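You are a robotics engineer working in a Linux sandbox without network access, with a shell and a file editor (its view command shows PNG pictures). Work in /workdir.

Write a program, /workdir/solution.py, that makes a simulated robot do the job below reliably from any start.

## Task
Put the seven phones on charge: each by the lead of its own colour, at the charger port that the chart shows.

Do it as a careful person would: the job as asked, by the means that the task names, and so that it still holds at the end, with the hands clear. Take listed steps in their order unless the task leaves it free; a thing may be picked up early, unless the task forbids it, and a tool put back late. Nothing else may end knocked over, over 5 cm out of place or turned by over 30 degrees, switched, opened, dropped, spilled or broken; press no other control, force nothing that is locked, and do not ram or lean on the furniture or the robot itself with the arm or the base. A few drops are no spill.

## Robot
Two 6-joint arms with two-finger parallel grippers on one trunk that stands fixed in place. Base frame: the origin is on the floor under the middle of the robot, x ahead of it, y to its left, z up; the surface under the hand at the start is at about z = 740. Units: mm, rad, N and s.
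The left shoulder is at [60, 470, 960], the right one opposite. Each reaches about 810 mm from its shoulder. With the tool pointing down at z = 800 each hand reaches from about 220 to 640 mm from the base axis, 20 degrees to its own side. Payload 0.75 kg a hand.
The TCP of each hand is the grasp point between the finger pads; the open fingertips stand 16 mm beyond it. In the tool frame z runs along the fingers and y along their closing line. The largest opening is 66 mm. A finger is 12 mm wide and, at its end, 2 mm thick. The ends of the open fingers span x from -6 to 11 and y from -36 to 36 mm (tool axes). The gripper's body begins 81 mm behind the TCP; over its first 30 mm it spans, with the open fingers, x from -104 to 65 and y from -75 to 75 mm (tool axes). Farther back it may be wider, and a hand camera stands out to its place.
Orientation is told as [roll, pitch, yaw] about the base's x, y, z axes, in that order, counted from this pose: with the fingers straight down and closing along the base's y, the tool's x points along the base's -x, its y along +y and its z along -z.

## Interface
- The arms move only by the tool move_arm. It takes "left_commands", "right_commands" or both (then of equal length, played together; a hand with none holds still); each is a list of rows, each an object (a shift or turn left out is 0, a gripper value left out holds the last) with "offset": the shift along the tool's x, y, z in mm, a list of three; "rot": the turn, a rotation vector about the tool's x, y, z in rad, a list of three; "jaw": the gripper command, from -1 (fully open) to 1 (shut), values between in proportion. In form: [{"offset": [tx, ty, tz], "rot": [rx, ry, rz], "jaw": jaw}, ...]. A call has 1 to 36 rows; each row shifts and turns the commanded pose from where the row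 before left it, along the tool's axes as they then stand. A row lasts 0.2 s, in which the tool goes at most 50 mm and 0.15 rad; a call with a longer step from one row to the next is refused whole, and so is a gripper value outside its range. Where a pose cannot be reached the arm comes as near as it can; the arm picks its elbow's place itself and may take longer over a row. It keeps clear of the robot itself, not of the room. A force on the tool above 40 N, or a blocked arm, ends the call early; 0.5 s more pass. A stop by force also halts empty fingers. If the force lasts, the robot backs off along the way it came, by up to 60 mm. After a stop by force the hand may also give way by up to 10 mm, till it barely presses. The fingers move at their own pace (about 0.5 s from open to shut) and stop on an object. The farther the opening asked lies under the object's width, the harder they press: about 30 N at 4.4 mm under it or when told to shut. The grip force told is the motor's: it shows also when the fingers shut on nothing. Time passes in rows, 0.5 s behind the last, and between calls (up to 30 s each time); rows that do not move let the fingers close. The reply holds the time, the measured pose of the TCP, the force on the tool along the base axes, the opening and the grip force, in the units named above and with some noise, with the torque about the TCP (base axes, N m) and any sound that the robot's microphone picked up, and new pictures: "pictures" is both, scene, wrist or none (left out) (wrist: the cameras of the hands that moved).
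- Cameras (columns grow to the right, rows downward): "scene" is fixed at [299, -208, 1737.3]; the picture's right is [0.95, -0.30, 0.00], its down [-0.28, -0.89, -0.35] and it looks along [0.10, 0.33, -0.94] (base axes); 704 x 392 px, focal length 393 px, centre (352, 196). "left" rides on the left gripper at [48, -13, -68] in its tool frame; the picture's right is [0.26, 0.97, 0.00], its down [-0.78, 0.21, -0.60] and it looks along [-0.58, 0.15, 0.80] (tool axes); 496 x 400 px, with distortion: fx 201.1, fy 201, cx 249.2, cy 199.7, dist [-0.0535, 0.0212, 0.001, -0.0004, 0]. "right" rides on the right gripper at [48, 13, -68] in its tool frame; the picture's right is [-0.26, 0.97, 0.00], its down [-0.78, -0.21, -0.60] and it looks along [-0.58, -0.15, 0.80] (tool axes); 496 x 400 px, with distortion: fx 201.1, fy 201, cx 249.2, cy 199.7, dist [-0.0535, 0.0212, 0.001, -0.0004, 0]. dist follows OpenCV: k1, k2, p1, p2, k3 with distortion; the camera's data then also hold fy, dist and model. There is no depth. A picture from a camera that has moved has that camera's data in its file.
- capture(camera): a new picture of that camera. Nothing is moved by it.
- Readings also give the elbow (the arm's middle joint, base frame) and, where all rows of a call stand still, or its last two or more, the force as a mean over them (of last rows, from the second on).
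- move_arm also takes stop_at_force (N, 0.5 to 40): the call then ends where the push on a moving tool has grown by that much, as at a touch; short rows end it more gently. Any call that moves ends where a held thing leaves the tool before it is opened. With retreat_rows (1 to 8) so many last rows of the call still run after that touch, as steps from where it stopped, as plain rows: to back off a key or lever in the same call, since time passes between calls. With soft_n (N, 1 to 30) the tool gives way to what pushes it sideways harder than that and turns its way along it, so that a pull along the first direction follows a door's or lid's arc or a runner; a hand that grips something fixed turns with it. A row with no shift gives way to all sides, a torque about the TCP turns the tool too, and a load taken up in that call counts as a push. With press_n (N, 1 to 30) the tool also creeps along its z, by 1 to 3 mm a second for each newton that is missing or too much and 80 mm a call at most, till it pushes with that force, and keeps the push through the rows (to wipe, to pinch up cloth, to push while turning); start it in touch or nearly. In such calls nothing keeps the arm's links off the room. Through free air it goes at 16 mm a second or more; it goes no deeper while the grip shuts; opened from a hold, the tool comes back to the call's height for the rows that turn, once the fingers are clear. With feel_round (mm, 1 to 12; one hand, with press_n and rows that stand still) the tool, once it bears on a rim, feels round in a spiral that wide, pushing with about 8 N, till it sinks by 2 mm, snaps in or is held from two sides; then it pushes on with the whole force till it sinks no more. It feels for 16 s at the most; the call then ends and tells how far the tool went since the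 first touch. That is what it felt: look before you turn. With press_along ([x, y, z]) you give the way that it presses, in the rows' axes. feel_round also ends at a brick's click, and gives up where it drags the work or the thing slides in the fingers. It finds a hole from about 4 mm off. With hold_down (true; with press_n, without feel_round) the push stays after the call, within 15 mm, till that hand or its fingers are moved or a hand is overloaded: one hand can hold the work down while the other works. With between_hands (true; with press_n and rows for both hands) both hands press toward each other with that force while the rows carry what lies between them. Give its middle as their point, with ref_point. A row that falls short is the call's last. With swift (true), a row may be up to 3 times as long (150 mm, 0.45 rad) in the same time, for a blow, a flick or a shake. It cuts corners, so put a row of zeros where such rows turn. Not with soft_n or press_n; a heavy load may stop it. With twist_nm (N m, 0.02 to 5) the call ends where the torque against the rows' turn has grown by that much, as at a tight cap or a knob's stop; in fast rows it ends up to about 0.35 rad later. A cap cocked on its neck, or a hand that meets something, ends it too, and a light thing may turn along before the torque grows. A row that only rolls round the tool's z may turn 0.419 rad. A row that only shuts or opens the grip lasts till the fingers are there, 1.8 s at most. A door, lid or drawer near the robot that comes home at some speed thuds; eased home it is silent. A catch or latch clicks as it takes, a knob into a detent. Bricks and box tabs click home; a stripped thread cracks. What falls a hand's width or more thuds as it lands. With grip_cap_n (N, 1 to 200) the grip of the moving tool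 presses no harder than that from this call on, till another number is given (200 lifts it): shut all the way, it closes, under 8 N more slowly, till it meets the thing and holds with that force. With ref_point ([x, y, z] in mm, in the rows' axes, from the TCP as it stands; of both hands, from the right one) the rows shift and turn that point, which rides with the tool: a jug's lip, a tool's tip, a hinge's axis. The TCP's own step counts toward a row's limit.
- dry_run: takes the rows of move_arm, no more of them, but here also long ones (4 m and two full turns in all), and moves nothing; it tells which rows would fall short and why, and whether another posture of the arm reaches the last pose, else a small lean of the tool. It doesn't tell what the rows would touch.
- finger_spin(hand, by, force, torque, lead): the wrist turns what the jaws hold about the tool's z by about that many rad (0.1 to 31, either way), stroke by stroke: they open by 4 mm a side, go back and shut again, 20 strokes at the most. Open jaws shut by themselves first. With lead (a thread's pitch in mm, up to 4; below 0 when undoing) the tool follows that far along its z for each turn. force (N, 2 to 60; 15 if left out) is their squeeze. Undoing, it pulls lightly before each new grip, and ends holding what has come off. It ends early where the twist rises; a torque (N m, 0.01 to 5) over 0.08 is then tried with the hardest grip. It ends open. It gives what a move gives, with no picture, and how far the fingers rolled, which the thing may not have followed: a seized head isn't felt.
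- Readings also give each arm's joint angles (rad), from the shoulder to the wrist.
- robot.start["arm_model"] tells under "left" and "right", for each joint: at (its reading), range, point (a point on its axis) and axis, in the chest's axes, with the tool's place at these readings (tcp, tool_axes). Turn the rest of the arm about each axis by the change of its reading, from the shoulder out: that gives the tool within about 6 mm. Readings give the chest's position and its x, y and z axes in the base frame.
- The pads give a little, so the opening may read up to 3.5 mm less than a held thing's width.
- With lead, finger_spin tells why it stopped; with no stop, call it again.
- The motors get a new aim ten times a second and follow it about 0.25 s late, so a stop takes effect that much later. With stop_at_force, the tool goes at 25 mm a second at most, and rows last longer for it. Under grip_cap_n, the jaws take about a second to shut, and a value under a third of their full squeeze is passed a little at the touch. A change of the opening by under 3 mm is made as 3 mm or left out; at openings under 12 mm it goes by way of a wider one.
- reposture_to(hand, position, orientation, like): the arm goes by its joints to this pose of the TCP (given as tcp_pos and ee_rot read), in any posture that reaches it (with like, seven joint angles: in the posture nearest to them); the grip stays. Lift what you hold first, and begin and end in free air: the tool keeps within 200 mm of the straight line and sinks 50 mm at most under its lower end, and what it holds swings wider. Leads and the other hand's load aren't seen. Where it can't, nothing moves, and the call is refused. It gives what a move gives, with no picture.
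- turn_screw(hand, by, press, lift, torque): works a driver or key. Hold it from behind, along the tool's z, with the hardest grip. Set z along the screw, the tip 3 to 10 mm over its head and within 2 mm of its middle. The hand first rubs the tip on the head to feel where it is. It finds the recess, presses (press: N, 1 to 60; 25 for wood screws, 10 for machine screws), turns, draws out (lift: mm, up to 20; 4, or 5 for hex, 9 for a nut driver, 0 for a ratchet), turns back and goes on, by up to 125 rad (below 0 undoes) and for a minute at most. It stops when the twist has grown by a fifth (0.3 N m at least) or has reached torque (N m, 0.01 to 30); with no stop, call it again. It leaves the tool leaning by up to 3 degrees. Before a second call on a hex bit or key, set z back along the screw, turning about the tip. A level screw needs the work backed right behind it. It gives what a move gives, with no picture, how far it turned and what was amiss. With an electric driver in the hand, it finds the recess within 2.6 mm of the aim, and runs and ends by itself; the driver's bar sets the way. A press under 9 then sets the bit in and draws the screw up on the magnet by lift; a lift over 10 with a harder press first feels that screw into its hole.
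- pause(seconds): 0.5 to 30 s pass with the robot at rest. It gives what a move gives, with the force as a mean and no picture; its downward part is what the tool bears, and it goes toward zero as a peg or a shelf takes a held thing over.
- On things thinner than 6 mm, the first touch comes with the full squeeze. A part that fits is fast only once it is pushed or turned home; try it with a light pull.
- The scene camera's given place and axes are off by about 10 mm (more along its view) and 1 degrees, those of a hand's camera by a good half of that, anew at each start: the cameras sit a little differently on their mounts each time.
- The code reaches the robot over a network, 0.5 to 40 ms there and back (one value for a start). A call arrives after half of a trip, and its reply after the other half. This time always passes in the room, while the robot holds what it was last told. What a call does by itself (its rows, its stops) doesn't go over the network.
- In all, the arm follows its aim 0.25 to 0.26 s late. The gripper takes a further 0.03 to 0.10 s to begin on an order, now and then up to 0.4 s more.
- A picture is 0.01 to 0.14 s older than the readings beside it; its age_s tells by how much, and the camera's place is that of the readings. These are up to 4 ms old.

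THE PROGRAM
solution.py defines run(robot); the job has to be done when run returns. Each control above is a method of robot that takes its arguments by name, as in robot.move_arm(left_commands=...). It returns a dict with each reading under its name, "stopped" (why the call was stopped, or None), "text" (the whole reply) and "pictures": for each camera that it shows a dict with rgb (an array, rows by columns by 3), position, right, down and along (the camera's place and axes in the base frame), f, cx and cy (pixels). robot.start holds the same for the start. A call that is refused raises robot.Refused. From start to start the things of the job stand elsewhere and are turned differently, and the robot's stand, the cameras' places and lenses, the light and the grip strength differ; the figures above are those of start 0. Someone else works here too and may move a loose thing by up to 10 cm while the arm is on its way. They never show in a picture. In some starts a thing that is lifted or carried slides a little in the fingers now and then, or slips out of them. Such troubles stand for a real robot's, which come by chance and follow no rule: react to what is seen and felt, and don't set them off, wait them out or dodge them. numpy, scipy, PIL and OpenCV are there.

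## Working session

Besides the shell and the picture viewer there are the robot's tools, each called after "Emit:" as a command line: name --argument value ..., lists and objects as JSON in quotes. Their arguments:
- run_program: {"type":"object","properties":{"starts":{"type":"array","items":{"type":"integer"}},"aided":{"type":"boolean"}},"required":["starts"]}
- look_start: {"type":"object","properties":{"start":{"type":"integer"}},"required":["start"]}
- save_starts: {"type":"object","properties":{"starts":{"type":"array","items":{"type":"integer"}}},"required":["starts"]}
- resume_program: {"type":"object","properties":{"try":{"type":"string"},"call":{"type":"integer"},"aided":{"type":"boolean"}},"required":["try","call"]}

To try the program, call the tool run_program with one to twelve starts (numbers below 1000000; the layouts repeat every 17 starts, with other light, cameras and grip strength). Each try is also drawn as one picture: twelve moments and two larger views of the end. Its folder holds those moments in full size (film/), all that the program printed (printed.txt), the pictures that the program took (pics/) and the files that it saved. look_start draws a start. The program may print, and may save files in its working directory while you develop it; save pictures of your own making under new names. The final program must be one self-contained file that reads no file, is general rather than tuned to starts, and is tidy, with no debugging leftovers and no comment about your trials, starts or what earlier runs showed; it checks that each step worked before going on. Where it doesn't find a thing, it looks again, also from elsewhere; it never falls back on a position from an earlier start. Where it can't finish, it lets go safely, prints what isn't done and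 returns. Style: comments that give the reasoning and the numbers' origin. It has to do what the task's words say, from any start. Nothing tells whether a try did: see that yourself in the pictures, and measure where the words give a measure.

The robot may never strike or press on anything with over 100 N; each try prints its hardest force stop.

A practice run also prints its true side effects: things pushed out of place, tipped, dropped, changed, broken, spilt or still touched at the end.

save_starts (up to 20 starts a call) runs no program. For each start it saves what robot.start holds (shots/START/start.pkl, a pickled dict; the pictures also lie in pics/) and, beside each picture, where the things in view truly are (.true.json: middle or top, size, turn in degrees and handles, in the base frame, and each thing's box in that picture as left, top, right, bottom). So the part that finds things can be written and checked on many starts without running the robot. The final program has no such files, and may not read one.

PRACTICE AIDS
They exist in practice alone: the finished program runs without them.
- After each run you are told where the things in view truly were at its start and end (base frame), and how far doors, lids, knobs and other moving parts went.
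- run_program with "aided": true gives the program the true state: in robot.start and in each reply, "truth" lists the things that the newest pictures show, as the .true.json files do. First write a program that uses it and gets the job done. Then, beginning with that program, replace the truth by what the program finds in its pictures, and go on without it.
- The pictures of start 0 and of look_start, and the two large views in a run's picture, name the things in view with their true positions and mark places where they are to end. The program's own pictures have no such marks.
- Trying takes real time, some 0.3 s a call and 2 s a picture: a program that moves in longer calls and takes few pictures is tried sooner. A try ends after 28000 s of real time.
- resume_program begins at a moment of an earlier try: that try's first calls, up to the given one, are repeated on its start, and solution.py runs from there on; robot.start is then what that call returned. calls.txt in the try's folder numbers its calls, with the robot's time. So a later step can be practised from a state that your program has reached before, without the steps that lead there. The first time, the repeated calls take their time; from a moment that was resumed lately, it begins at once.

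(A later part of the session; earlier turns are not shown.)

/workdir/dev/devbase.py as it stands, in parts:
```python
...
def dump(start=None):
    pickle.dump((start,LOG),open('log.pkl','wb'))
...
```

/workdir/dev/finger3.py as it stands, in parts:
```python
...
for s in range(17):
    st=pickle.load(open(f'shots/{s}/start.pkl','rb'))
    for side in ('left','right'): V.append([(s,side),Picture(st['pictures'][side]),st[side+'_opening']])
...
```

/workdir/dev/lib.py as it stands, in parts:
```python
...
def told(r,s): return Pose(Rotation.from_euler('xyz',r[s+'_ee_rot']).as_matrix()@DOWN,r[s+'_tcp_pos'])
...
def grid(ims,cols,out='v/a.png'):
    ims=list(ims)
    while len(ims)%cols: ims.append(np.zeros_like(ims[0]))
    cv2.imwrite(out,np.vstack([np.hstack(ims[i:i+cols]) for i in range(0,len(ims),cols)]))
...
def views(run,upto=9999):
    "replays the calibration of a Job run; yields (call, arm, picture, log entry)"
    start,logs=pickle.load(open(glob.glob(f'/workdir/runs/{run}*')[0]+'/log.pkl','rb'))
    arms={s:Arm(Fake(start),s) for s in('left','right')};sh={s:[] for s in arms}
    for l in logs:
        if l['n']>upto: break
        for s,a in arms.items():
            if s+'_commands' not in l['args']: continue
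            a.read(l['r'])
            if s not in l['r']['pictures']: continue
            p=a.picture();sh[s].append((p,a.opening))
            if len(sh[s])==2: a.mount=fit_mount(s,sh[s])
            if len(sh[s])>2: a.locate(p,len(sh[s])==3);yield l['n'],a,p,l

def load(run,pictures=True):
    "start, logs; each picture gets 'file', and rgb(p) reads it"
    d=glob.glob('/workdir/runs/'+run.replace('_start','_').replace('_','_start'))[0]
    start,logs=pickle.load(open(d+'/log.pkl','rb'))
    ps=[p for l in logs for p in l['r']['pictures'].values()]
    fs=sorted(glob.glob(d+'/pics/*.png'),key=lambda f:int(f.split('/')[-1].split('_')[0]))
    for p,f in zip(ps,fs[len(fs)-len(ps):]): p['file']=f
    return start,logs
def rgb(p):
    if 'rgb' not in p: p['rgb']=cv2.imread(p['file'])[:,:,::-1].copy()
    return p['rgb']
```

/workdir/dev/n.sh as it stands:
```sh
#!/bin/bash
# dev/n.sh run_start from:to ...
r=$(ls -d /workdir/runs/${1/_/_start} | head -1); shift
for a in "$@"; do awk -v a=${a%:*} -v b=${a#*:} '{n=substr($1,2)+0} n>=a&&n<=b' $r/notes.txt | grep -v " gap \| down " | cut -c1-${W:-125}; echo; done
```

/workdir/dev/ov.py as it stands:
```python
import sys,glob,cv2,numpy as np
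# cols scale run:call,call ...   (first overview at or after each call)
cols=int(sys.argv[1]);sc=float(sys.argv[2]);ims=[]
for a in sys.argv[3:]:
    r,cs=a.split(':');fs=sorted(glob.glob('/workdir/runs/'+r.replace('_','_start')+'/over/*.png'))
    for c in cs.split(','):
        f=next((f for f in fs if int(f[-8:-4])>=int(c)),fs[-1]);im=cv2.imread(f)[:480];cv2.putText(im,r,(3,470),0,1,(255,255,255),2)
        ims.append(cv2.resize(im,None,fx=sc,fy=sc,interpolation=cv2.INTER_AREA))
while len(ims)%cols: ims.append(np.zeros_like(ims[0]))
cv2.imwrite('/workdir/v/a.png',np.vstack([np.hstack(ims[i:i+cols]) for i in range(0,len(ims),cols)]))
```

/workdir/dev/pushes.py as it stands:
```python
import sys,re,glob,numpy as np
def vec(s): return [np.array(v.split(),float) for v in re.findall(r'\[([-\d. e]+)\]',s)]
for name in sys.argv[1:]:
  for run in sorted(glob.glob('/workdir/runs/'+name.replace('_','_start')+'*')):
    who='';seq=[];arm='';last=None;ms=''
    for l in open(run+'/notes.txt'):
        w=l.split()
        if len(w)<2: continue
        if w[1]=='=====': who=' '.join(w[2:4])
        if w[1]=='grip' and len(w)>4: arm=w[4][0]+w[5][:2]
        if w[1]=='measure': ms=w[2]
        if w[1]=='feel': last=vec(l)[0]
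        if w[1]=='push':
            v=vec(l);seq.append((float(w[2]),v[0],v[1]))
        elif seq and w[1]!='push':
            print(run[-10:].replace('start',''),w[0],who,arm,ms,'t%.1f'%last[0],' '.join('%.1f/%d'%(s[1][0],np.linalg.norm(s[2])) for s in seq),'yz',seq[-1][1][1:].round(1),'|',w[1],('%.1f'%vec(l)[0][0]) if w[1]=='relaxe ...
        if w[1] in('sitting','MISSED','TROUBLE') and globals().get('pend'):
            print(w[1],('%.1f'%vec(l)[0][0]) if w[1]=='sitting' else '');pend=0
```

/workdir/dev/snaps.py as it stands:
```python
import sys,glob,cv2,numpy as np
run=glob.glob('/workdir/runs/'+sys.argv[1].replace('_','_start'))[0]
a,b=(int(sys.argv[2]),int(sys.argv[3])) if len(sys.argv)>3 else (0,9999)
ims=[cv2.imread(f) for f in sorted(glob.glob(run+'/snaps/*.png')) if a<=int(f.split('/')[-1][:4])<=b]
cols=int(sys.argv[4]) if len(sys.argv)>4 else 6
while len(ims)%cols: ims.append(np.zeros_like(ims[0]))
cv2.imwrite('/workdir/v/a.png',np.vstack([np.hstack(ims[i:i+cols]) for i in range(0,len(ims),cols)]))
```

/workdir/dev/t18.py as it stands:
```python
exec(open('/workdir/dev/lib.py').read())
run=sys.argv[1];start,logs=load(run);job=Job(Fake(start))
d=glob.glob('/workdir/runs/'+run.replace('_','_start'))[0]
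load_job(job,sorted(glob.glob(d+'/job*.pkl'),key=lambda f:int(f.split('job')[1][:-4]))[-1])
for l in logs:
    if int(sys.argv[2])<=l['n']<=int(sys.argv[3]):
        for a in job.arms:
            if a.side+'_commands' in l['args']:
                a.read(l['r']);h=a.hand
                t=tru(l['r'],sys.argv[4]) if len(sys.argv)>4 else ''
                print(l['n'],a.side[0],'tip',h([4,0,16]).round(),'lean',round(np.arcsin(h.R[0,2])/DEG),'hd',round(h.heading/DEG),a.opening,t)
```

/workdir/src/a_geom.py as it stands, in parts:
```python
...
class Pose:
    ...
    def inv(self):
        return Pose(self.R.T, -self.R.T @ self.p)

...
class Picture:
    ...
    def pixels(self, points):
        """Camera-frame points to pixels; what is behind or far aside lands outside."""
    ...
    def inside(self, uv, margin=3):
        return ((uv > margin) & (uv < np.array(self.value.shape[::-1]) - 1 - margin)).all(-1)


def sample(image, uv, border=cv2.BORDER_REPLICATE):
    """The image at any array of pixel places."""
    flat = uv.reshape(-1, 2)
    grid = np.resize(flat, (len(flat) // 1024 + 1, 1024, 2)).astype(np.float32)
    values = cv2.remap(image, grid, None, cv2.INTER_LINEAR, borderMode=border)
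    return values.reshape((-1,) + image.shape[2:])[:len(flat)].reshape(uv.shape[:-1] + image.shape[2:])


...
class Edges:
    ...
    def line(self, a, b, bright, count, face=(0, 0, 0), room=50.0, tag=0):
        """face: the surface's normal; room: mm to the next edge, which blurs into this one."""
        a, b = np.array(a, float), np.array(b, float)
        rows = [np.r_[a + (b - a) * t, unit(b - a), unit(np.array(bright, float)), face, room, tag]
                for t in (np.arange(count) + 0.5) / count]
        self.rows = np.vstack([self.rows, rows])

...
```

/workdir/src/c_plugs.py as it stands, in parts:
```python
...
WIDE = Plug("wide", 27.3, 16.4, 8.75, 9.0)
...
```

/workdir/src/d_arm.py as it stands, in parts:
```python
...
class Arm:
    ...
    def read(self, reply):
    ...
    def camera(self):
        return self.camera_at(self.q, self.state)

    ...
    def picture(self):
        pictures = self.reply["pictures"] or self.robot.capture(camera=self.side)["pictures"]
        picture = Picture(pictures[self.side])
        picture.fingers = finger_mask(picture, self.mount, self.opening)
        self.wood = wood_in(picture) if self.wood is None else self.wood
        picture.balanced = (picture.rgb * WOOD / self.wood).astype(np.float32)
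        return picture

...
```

View /workdir/v/a.png

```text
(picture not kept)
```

```bash
cd /workdir; python dev/pushes.py 020 | grep -v "sitting -0\.\|sitting 0\.\|sitting -1\.[0-4]" | cut -c5-200; python dev/pushes.py 020 | wc -l
```

```text
0 #142 white narrow l15 0.86 t0.8 0.9/10 0.9/16 1.1/12 1.1/18 0.9/19 0.9/22 1.0/26 1.0/29 1.1/24 1.5/28 1.6/32 1.6/29 1.6/37 1.6/38 1.7/31 1.5/1 yz [ 0.  -3.2] | relaxed 1.6 MISSED 
0 #529 blue narrow l40 0.89 t-0.5 0.5/17 0.6/19 0.7/21 0.8/11 1.1/28 1.6/32 1.7/35 1.4/9 yz [-1.6  0.1] | relaxed 1.1 MISSED 
0 #551 blue narrow l40 0.96 t-0.5 -0.1/20 0.0/22 0.1/22 0.2/25 0.2/34 0.3/32 0.4/36 0.1/10 yz [-1.1 -0.4] | relaxed 0.2 MISSED 
0 #565 blue narrow l40 0.89 t-1.9 -0.1/8 -0.0/20 yz [2.6 0.4] | relaxed 0.1 MISSED 
0 #587 blue narrow l40 0.87 t0.4 0.1/15 0.5/5 1.4/19 1.8/22 2.2/30 2.4/25 2.8/31 6.6/29 yz [-0.3 -0.5] | relaxed 6.8 sitting -2.2
0 #849 orange narrow r30 0.88 t-0.5 0.6/5 0.6/18 0.7/22 0.8/17 1.5/20 2.0/21 2.0/33 2.1/32 2.1/35 2.3/29 2.2/3 yz [ 0.1 -0.8] | relaxed 2.2 MISSED 
1 #70 purple narrow r40 0.92 t0.9 1.0/13 1.3/14 1.4/16 2.9/19 3.3/24 3.7/27 3.9/31 3.9/32 4.0/33 4.1/38 4.2/36 4.2/37 4.3/37 4.0/2 yz [ 0.6 -1.4] | relaxed 4.0 sitting -5.9
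1 #197 yellow narrow l30 1.00 t0.0 0.6/11 1.1/18 1.2/18 1.4/10 1.5/22 4.4/18 4.6/27 yz [-0.9  0.1] | relaxed 4.0 sitting -3.2
1 #344 white wide l30 0.98 t-1.5 -0.8/11 0.2/11 0.7/15 0.9/21 1.1/21 1.7/21 2.0/24 2.2/25 2.3/27 2.6/27 3.2/35 3.6/30 3.9/33 4.3/36 5.7/31 5.0/8 yz [-0.4 -0.3] | relaxed 5.2 sitting -2.4
1 #601 green wide l30 0.85 t-1.2 -0.6/10 0.1/9 0.8/17 1.1/13 1.8/23 2.3/17 2.4/30 4.5/22 6.9/24 7.0/30 yz [-0.9 -1. ] | relaxed 6.4 sitting -2.1
1 #672 green narrow l30 0.86 t2.1 2.1/16 2.3/14 2.4/20 2.6/21 4.2/19 5.1/27 5.2/31 yz [-1.2 -0.9] | relaxed 4.8 sitting -3.4
1 #799 blue narrow l40 0.86 t1.9 2.6/13 2.8/10 3.1/26 3.6/15 5.5/27 9.7/30 yz [-0.4 -1.2] | relaxed 8.8 MISSED 
1 #821 blue narrow l40 0.98 t1.1 1.1/4 1.3/11 1.8/24 2.1/14 2.3/21 7.2/24 8.5/36 yz [-0.7 -1.1] | relaxed 7.6 sitting -2.0
2 #268 blue narrow l40 0.93 t0.2 0.4/10 0.4/13 0.5/17 0.5/24 0.7/14 0.7/25 1.1/33 1.1/38 1.2/31 0.6/7 yz [-3.  -0.1] | relaxed -1.3 MISSED 
2 #288 blue narrow l40 0.98 t-1.2 -0.5/14 0.2/18 0.5/22 0.6/22 0.8/22 4.1/24 6.6/31 yz [ 0.4 -0.7] | relaxed 6.4 sitting -1.8
2 #503 white wide l30 0.90 t-1.7 -1.6/11 -1.5/13 -1.5/16 -1.5/18 -1.5/20 -1.4/20 -1.5/22 -1.4/26 -1.2/28 yz [-0.1 -1.8] | relaxed -1.7 MISSED 
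2 #524 white wide l30 0.88 t-1.5 -1.5/10 -1.4/13 -1.4/14 -1.2/17 -1.3/20 -1.2/21 -0.9/25 -0.9/25 -0.8/29 yz [-0.4 -1.2] | relaxed -1.5 MISSED 
2 #545 white wide l30 0.90 t-1.6 -1.5/9 -1.4/9 -1.4/15 -1.5/16 -1.4/19 -1.3/18 -1.1/25 -1.1/25 -1.1/26 yz [ 0.1 -1.4] | relaxed -1.5 MISSED 
2 #566 white wide l30 0.90 t-1.9 -1.8/9 -1.5/11 -1.6/13 -1.5/15 -1.4/16 -1.4/18 -1.3/22 -1.3/26 -1.2/23 yz [-0.4 -1.3] | relaxed -1.6 MISSED 
2 #587 white wide l30 0.88 t-1.7 -1.6/9 -1.6/11 -1.7/16 -1.5/15 -1.4/17 -1.5/22 -1.4/24 -1.1/23 -1.0/27 yz [-0.1 -1.2] | relaxed -1.5 MISSED 
2 #632 white wide l25 0.84 t-1.5 -1.4/11 -1.2/12 -1.0/15 -0.9/15 -0.8/20 -0.7/21 -0.7/28 -0.6/29 -0.6/27 0.6/28 1.6/34 3.7/36 5.4/36 7.3/39 yz [ 1.  -0.7] | relaxed 7.3 sitting 1.0
2 #678 white wide l20 0.92 t-0.2 0.1/9 1.4/12 1.8/16 2.9/18 3.4/20 5.6/20 5.7/25 6.4/21 6.5/29 6.7/24 7.0/30 7.3/34 yz [ 0.1 -1.2] | relaxed 7.0 sitting -2.3
3 #268 blue narrow l35 0.86 t3.8 4.2/7 5.0/6 6.1/13 6.9/18 7.6/23 7.8/24 7.8/28 8.1/31 8.2/34 yz [-0.5 -1.4] | relaxed 8.0 sitting -5.9
3 #298 blue narrow l35 0.97 t3.8 1.5/5 1.6/12 1.7/11 1.7/7 1.8/12 1.8/11 1.8/17 1.9/25 1.9/30 2.1/29 2.3/27 3.0/37 2.9/35 3.3/38 3.1/2 yz [-0.4 -0.5] | relaxed 2.8 sitting -5.8
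3 #328 blue narrow l35 1.00 t3.8 1.7/4 1.7/11 1.8/10 1.8/11 1.9/15 1.9/12 2.0/22 2.1/24 2.2/29 2.3/34 2.5/34 2.7/33 2.7/29 2.8/34 2.6/3 yz [-1.  -0.3] | relaxed 2.5 sitting -5.9
3 #358 blue narrow l35 1.00 t3.8 1.6/5 1.6/5 1.7/6 1.6/12 1.6/13 1.8/15 1.8/23 1.9/26 2.0/30 2.3/31 2.4/33 2.6/29 2.6/30 2.7/33 2.5/3 yz [-0.9 -0. ] | relaxed 2.4 sitting -5.8
4 #244 red narrow l25 0.91 t2.4 2.8/9 3.3/12 3.8/14 4.2/17 4.9/19 5.3/19 5.5/20 8.2/18 9.5/25 9.6/29 yz [ 0.6 -0.6] | relaxed 9.4 MISSED 
4 #555 blue narrow l35 0.90 t0.5 0.9/19 0.9/19 1.0/12 1.2/19 3.6/23 4.4/12 6.5/19 6.7/31 yz [-1.  0.] | relaxed 6.9 sitting -1.5
4 #803 yellow narrow l30 0.94 t0.2 6.0/5 6.0/12 6.0/13 6.1/8 6.1/11 6.2/15 6.2/17 6.3/22 6.5/21 7.0/25 7.2/35 yz [-1.8 -0.1] | relaxed 7.0 sitting -1.6
5 #152 purple narrow r30 1.00 t-0.5 0.2/18 0.2/19 0.2/15 0.4/24 1.7/16 5.8/21 6.1/32 yz [-0.1 -0.2] | relaxed 6.0 sitting 1.3
6 #254 white narrow l15 0.84 t-0.5 -0.4/9 -0.5/14 -0.4/17 -0.2/13 -0.2/14 -0.1/19 -0.2/26 -0.1/27 0.0/33 yz [ 0.1 -2. ] | relaxed -0.1 MISSED 
6 #277 white narrow l15 0.93 t-0.7 -0.5/4 -0.6/11 -0.5/17 -0.4/12 -0.4/19 -0.3/17 -0.4/27 -0.2/19 -0.2/32 yz [-0.5 -1.5] | relaxed -0.5 MISSED 
6 #299 white narrow l15 0.91 t-1.0 -0.9/7 -0.8/11 -0.8/21 -0.8/18 -0.7/20 -0.5/20 -0.4/17 -0.4/26 -0.3/22 yz [-0.8 -1.4] | relaxed 0.1 MISSED 
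6 #322 white narrow l15 0.86 t-0.8 -0.7/13 -0.6/8 -0.6/17 -0.5/14 -0.5/12 -0.4/22 -0.3/29 -0.1/24 -0.3/33 -0.0/30 yz [ 0.3 -1.7] | relaxed -0.5 MISSED 
6 #344 white narrow l15 0.91 t-0.7 -0.6/5 -0.6/14 -0.6/18 -0.5/15 -0.4/13 -0.4/20 -0.4/28 -0.4/20 -0.3/26 yz [ 0.1 -1. ] | relaxed -0.7 MISSED 
6 #386 white narrow l15 0.92 t-0.7 -0.7/9 -0.7/14 -0.6/17 -0.4/17 -0.4/17 -0.3/17 -0.4/29 -0.1/17 -0.1/23 -0.0/23 yz [ 0.1 -2. ] | relaxed -0.5 MISSED 
6 #408 white narrow l15 0.95 t-0.4 -0.2/9 -0.1/6 -0.1/14 -0.0/8 -0.3/20 -0.1/20 -0.1/24 -0.1/24 -0.1/29 yz [ 0.  -1.9] | relaxed -0.4 MISSED 
6 #434 white narrow l15 0.93 t-0.1 0.1/11 0.1/12 0.1/15 0.3/9 0.2/22 0.3/24 0.5/28 0.5/28 0.5/26 0.6/25 0.7/27 0.2/0 yz [-0.5 -1.2] | relaxed 1.1 MISSED 
6 #456 white narrow l15 0.93 t-0.1 0.0/9 0.1/15 0.1/15 0.2/9 0.1/21 0.3/24 0.4/21 0.3/20 0.3/27 yz [ 0.3 -1. ] | relaxed 0.0 MISSED 
6 #478 white narrow l15 0.90 t-0.3 -0.1/14 -0.1/15 -0.1/16 0.0/15 -0.0/17 0.3/13 0.3/24 0.3/28 0.4/22 yz [ 0.  -1.4] | relaxed -0.2 MISSED 
6 #519 white narrow l15 0.85 t0.3 0.4/11 0.4/16 0.6/12 0.5/14 0.5/21 0.3/19 0.4/20 0.4/23 0.4/31 yz [ 0.1 -0.9] | relaxed 0.1 MISSED 
6 #542 white narrow l15 0.80 t-0.1 0.1/9 0.2/9 0.2/17 0.2/17 0.3/19 0.3/21 0.4/24 0.4/26 0.5/30 yz [-0. -1.] | relaxed 0.2 MISSED 
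6 #571 white narrow l15 0.83 t-0.1 -0.0/14 -0.0/15 0.1/15 0.2/16 0.4/13 0.4/20 0.4/29 0.5/26 0.5/29 0.6/31 0.5/34 0.6/31 0.6/38 0.7/30 0.8/34 0.4/1 yz [-0.3 -1.6] | relaxed 0.4 MISSED 
6 #594 white narrow l15 0.83 t-0.1 -0.0/6 0.0/15 -0.0/12 0.1/13 0.1/17 0.3/16 0.1/26 0.2/27 0.3/36 yz [ 0.3 -2. ] | relaxed -0.1 MISSED 
6 #617 white narrow l15 0.88 t-0.3 -0.2/15 0.0/6 -0.1/17 -0.1/15 0.0/18 0.0/23 0.1/26 0.1/26 0.2/23 yz [ 0.5 -0.6] | relaxed -0.1 MISSED 
6 #658 white narrow l15 0.90 t-0.3 -0.2/8 -0.2/17 -0.1/13 -0.0/11 -0.0/14 0.1/14 0.1/20 -0.1/24 -0.1/22 yz [ 0.5 -1.8] | relaxed -0.1 MISSED 
6 #715 white wide l25 0.96 t-1.5 -1.0/9 -0.5/11 1.0/13 1.1/18 2.2/17 3.1/21 3.4/28 3.4/29 6.0/22 6.8/27 7.2/34 yz [ 0.5 -0.2] | relaxed 6.7 sitting -2.6
6 #807 green narrow l15 0.87 t3.1 3.2/16 3.5/8 5.0/7 5.5/19 7.5/18 8.4/29 yz [-0.2  0.2] | relaxed 8.2 sitting -1.7
8 #495 blue narrow l40 0.92 t0.1 0.8/4 0.9/15 1.0/16 1.5/12 1.7/24 3.4/22 7.0/25 8.0/33 yz [-1.2 -0.5] | relaxed 7.8 sitting -2.0
8 #637 green narrow l30 0.95 t0.9 1.8/4 1.8/5 1.9/7 2.0/7 2.1/14 2.0/17 2.1/17 3.2/14 3.4/20 3.5/20 3.7/26 3.7/29 3.6/31 3.7/32 3.8/29 3.8/35 3.9/36 3.9/38 4.0/37 3.5/6 yz [-0.5 -0.4] | relaxed 3.
8 #667 green narrow l30 1.00 t0.9 3.4/4 3.3/4 3.4/4 3.5/9 3.5/7 3.6/11 3.6/10 3.8/16 3.8/18 3.8/20 3.8/22 3.9/26 4.0/25 4.2/32 4.5/35 yz [-0.8 -0.1] | relaxed 3.9 sitting -1.7
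143
```

```bash
cd /workdir
python - <<'E'
s=open('/workdir/dev/lib.py').read()
s=s.replace('''    start,logs=pickle.load(open(glob.glob(f'/workdir/runs/{run}*')[0]+'/log.pkl','rb'))
''','''    start,logs=load(run)
''').replace("            p=a.picture();sh","            rgb(l['r']['pictures'][s]);p=a.picture();sh")
open('/workdir/dev/lib.py','w').write(s)
E
cat > dev/t19.py <<'E'
exec(open('/workdir/dev/lib.py').read())
out=[]
for run in sys.argv[1:]:
    x,y=np.meshgrid(np.arange(110,-400,-1.),np.arange(520,-520,-1.),indexing='ij');P=np.stack([x,y,np.full_like(x,3)],-1)
    im=np.zeros(x.shape+(3,),np.float32);best=np.zeros(x.shape);keep=[]
    for n,a,p,l in views(run,29):
        if a.camera.p[2]<205 or n<17: continue
        uv=p.pixels(a.camera.inv()(P));ok=p.inside(uv)&(sample(cv2.dilate(p.fingers,np.ones((5,5))),uv)==0)
        q=ok/np.linalg.norm(P-a.camera.p,axis=-1);m=q>best;im[m]=sample(p.balanced,uv)[m];best[m]=q[m]
        keep.append((n,a.side,a.camera.R,a.camera.p,l['r']['pictures'][a.side],p.fingers,a.wood))
    pickle.dump(keep,open(f'/workdir/dev/sv_{run}.pkl','wb'))
    im=im[:,:,::-1].clip(0,255).astype(np.uint8).copy()
    for gx in(0,-100,-200,-300): cv2.line(im,(0,110-gx),(20,110-gx),(255,255,255),1)
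    cv2.putText(im,run,(3,500),0,1,(255,255,255),2);cv2.imwrite(f'/workdir/v/lay_{run}.png',im);out.append(cv2.resize(im,None,fx=.93,fy=.93,interpolation=cv2.INTER_AREA))
grid(out,2,'/workdir/v/a.png')
E
time python dev/t19.py 020_0 020_1 020_2 020_3 020_4 020_5 020_6 020_8
```

```text
real	0m26.010s
user	0m25.578s
sys	0m0.695s
```

View /workdir/v/a.png

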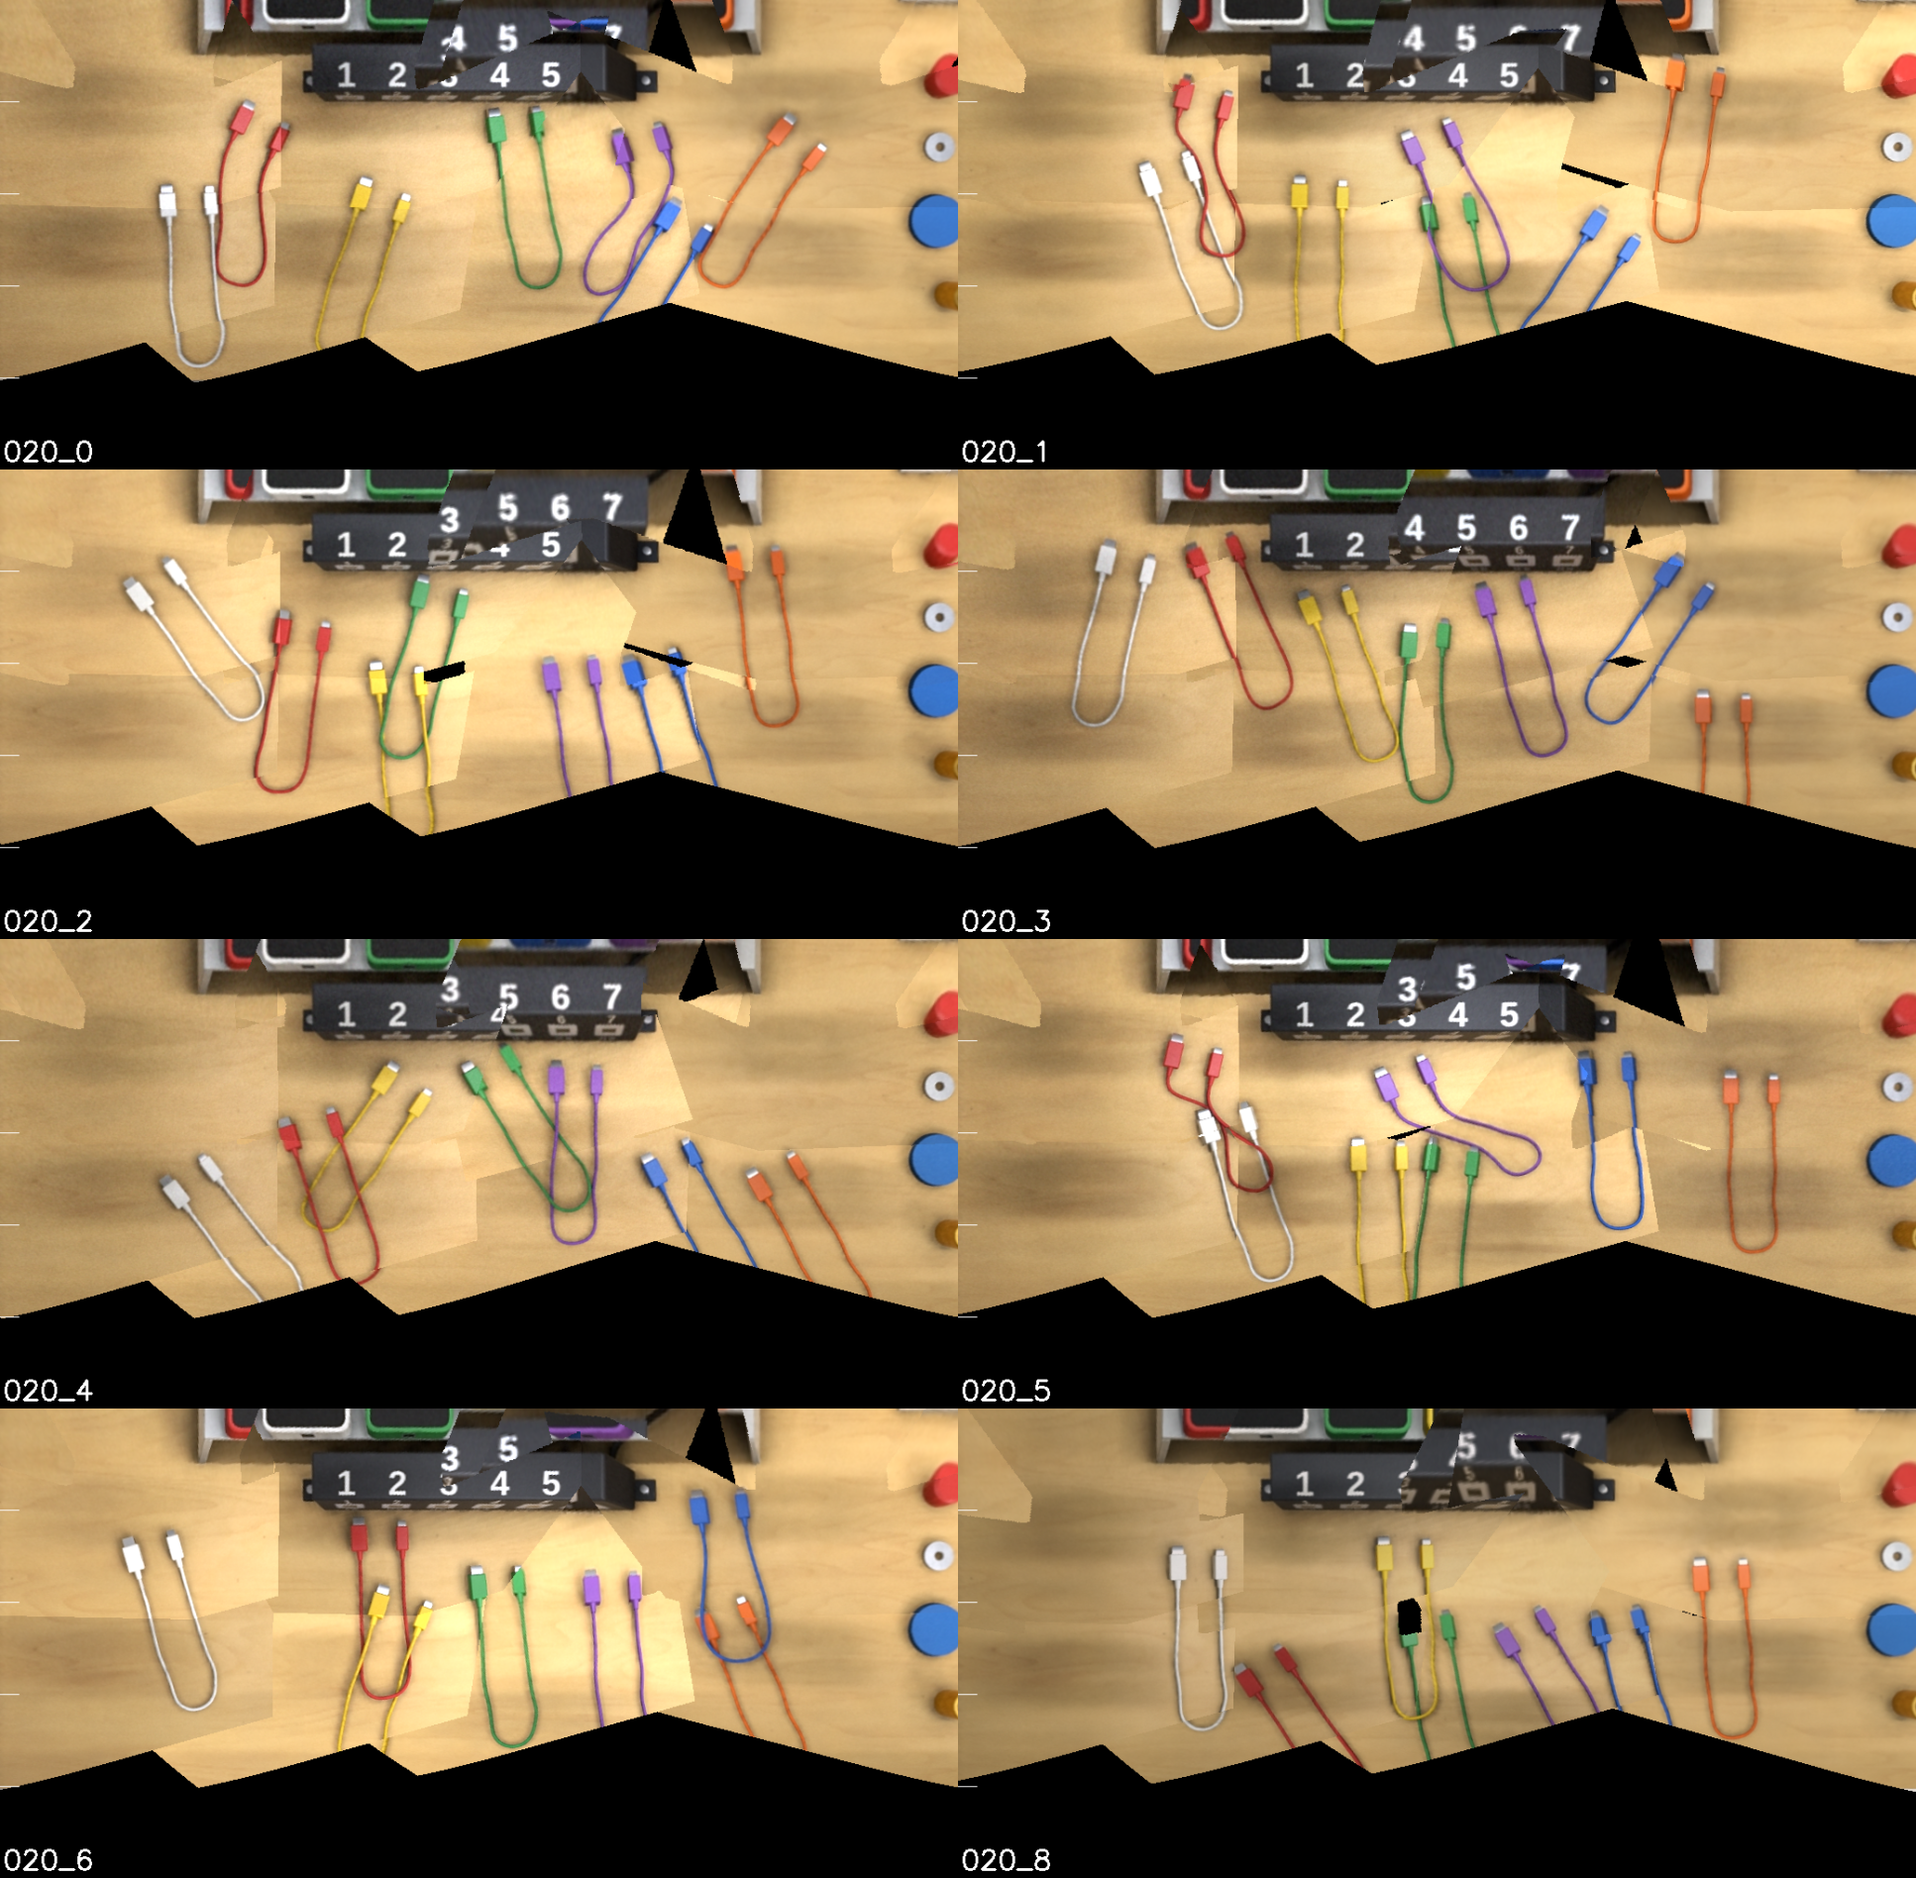

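```bash
cd /workdir; cat > dev/t20.py <<'E'
exec(open('/workdir/dev/lib.py').read())
out=[]
for s in(0,3,8,11):
    st=pickle.load(open(f'shots/{s}/start.pkl','rb'));p=Picture(st['pictures']['scene'])
    x,y=np.meshgrid(np.arange(900,-100,-2.),np.arange(900,-800,-2.),indexing='ij');P=np.stack([x,y,np.full_like(x,740)],-1)
    uv=p.pixels(p.told.inv()(P));im=(sample(p.rgb,uv)*p.inside(uv)[...,None])[:,:,::-1].astype(np.uint8).copy()
    for gx in(0,100,200,300,500): cv2.line(im,(0,(900-gx)//2),(850,(900-gx)//2),(255,255,0),1);cv2.putText(im,str(gx),(0,(900-gx)//2),0,.5,(255,255,255))
    for gy in(600,0,-400): cv2.line(im,((900-gy)//2,0),((900-gy)//2,500),(255,255,0),1)
    out.append(im)
grid(out,2,'/workdir/v/a.png')
E
python dev/t20.py
```

```text
(no output)
```

View /workdir/v/a.png

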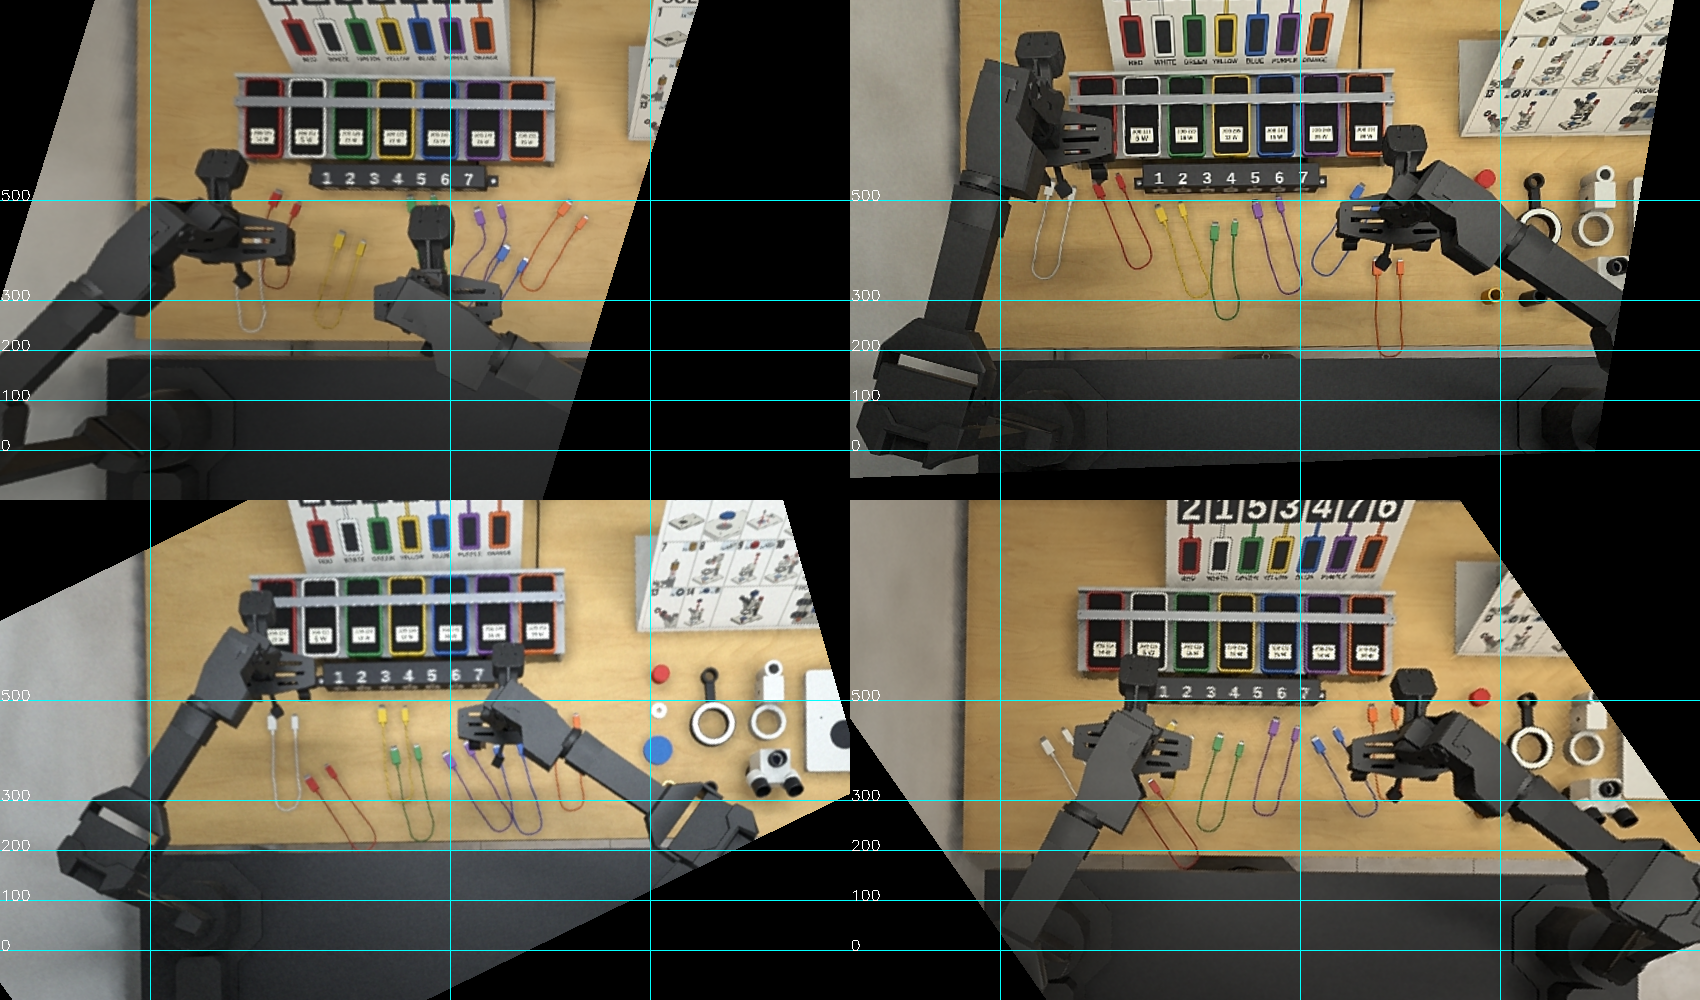

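```bash
cd /workdir
W=150 dev/n.sh 020_6 222:256 | grep -v feel; python dev/snaps.py 020_6 224 330 6
```

```text
#222 ===== white narrow 48.75
#223   find [-40.57 330.29   0.  ] wide 0.98 0.68 [-39.93 378.06   4.07] 15.76
#223   find [-40.57 330.29   0.  ] narrow 0.95 0.95 [-29.08 333.34   3.58] 15.72
#223   grip (12.27 1.53 left 15.00 15)
#225   aim 0.82 56 [ 1.2  -0.03  0.21 -0.66  2.15  0.36] [-27.89 333.31   3.79]
#226   aim 0.78 52 [-0.73 -0.43  2.98  4.42 -2.26 -0.4 ] [-28.62 332.88   6.76]
#230   shut 11.80 30.10 [ 0.33 -1.67  1.15 -0.55 -0.09  0.32]
#233   measure 0.81 35 [-0.92 -0.26 -1.1   0.1  -3.58 -0.11] 11.80
#233   locate (0.80 203 [ 0.03 -0.11  0.46 -0.04 -0.05 -0.03])
#234   measure 0.84 36 [-0.18 -0.1   0.2   0.02 -0.13 -0.3 ] 11.80
#234   locate (0.83 186 [ 0.09  0.02  0.2   0.01 -0.05 -0.01])
#245   push 2.00 [-0.44 -0.46 -1.94] [-8.8  2.   2.1] ([544.0, 258.0, 793.0] -90.00 83)
#246   push 4.00 [-0.45 -0.4  -1.96] [-14.2   4.    1.8] ([544.0, 258.0, 793.0] -90.00 83)
#247   push 6.00 [-0.36 -0.31 -2.07] [-16.5   3.3   2.7] ([544.0, 258.0, 793.0] -90.00 83)
#248   push 8.00 [-0.22 -0.38 -2.15] [-13.1   1.9   4. ] ([544.0, 258.0, 793.0] -90.00 83)
#249   push 10.00 [-0.22 -0.28 -2.15] [-14.1   1.3   4.8] ([544.0, 258.0, 793.0] -90.00 83)
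#250   push 12.00 [-0.13 -0.08 -1.96] [-19.    1.3   2. ] ([544.0, 258.0, 793.0] -90.00 83)
#251   push 14.00 [-0.16  0.02 -2.  ] [-25.6   4.6   0.5] ([544.0, 258.0, 793.0] -90.00 83)
#252   push 16.00 [-0.06  0.03 -2.  ] [-26.8   4.    3.3] ([544.0, 258.0, 793.0] -90.00 82)
#253   push 18.00 [ 0.04  0.06 -2.  ] [-33.    5.7   2.4] ([544.0, 258.0, 793.0] -90.00 82)
#254   relaxed [-0.06 -0.58 -4.16] [ 0.4 -1.4  1.7] False False
#254   MISSED
#256   measure 0.93 40 [-0.33 -0.18  0.63  0.11 -1.55 -0.66] 11.80
#256   locate (0.82 175 [ 0.1   0.19 -0.09  0.02 -0.08 -0.09])
```

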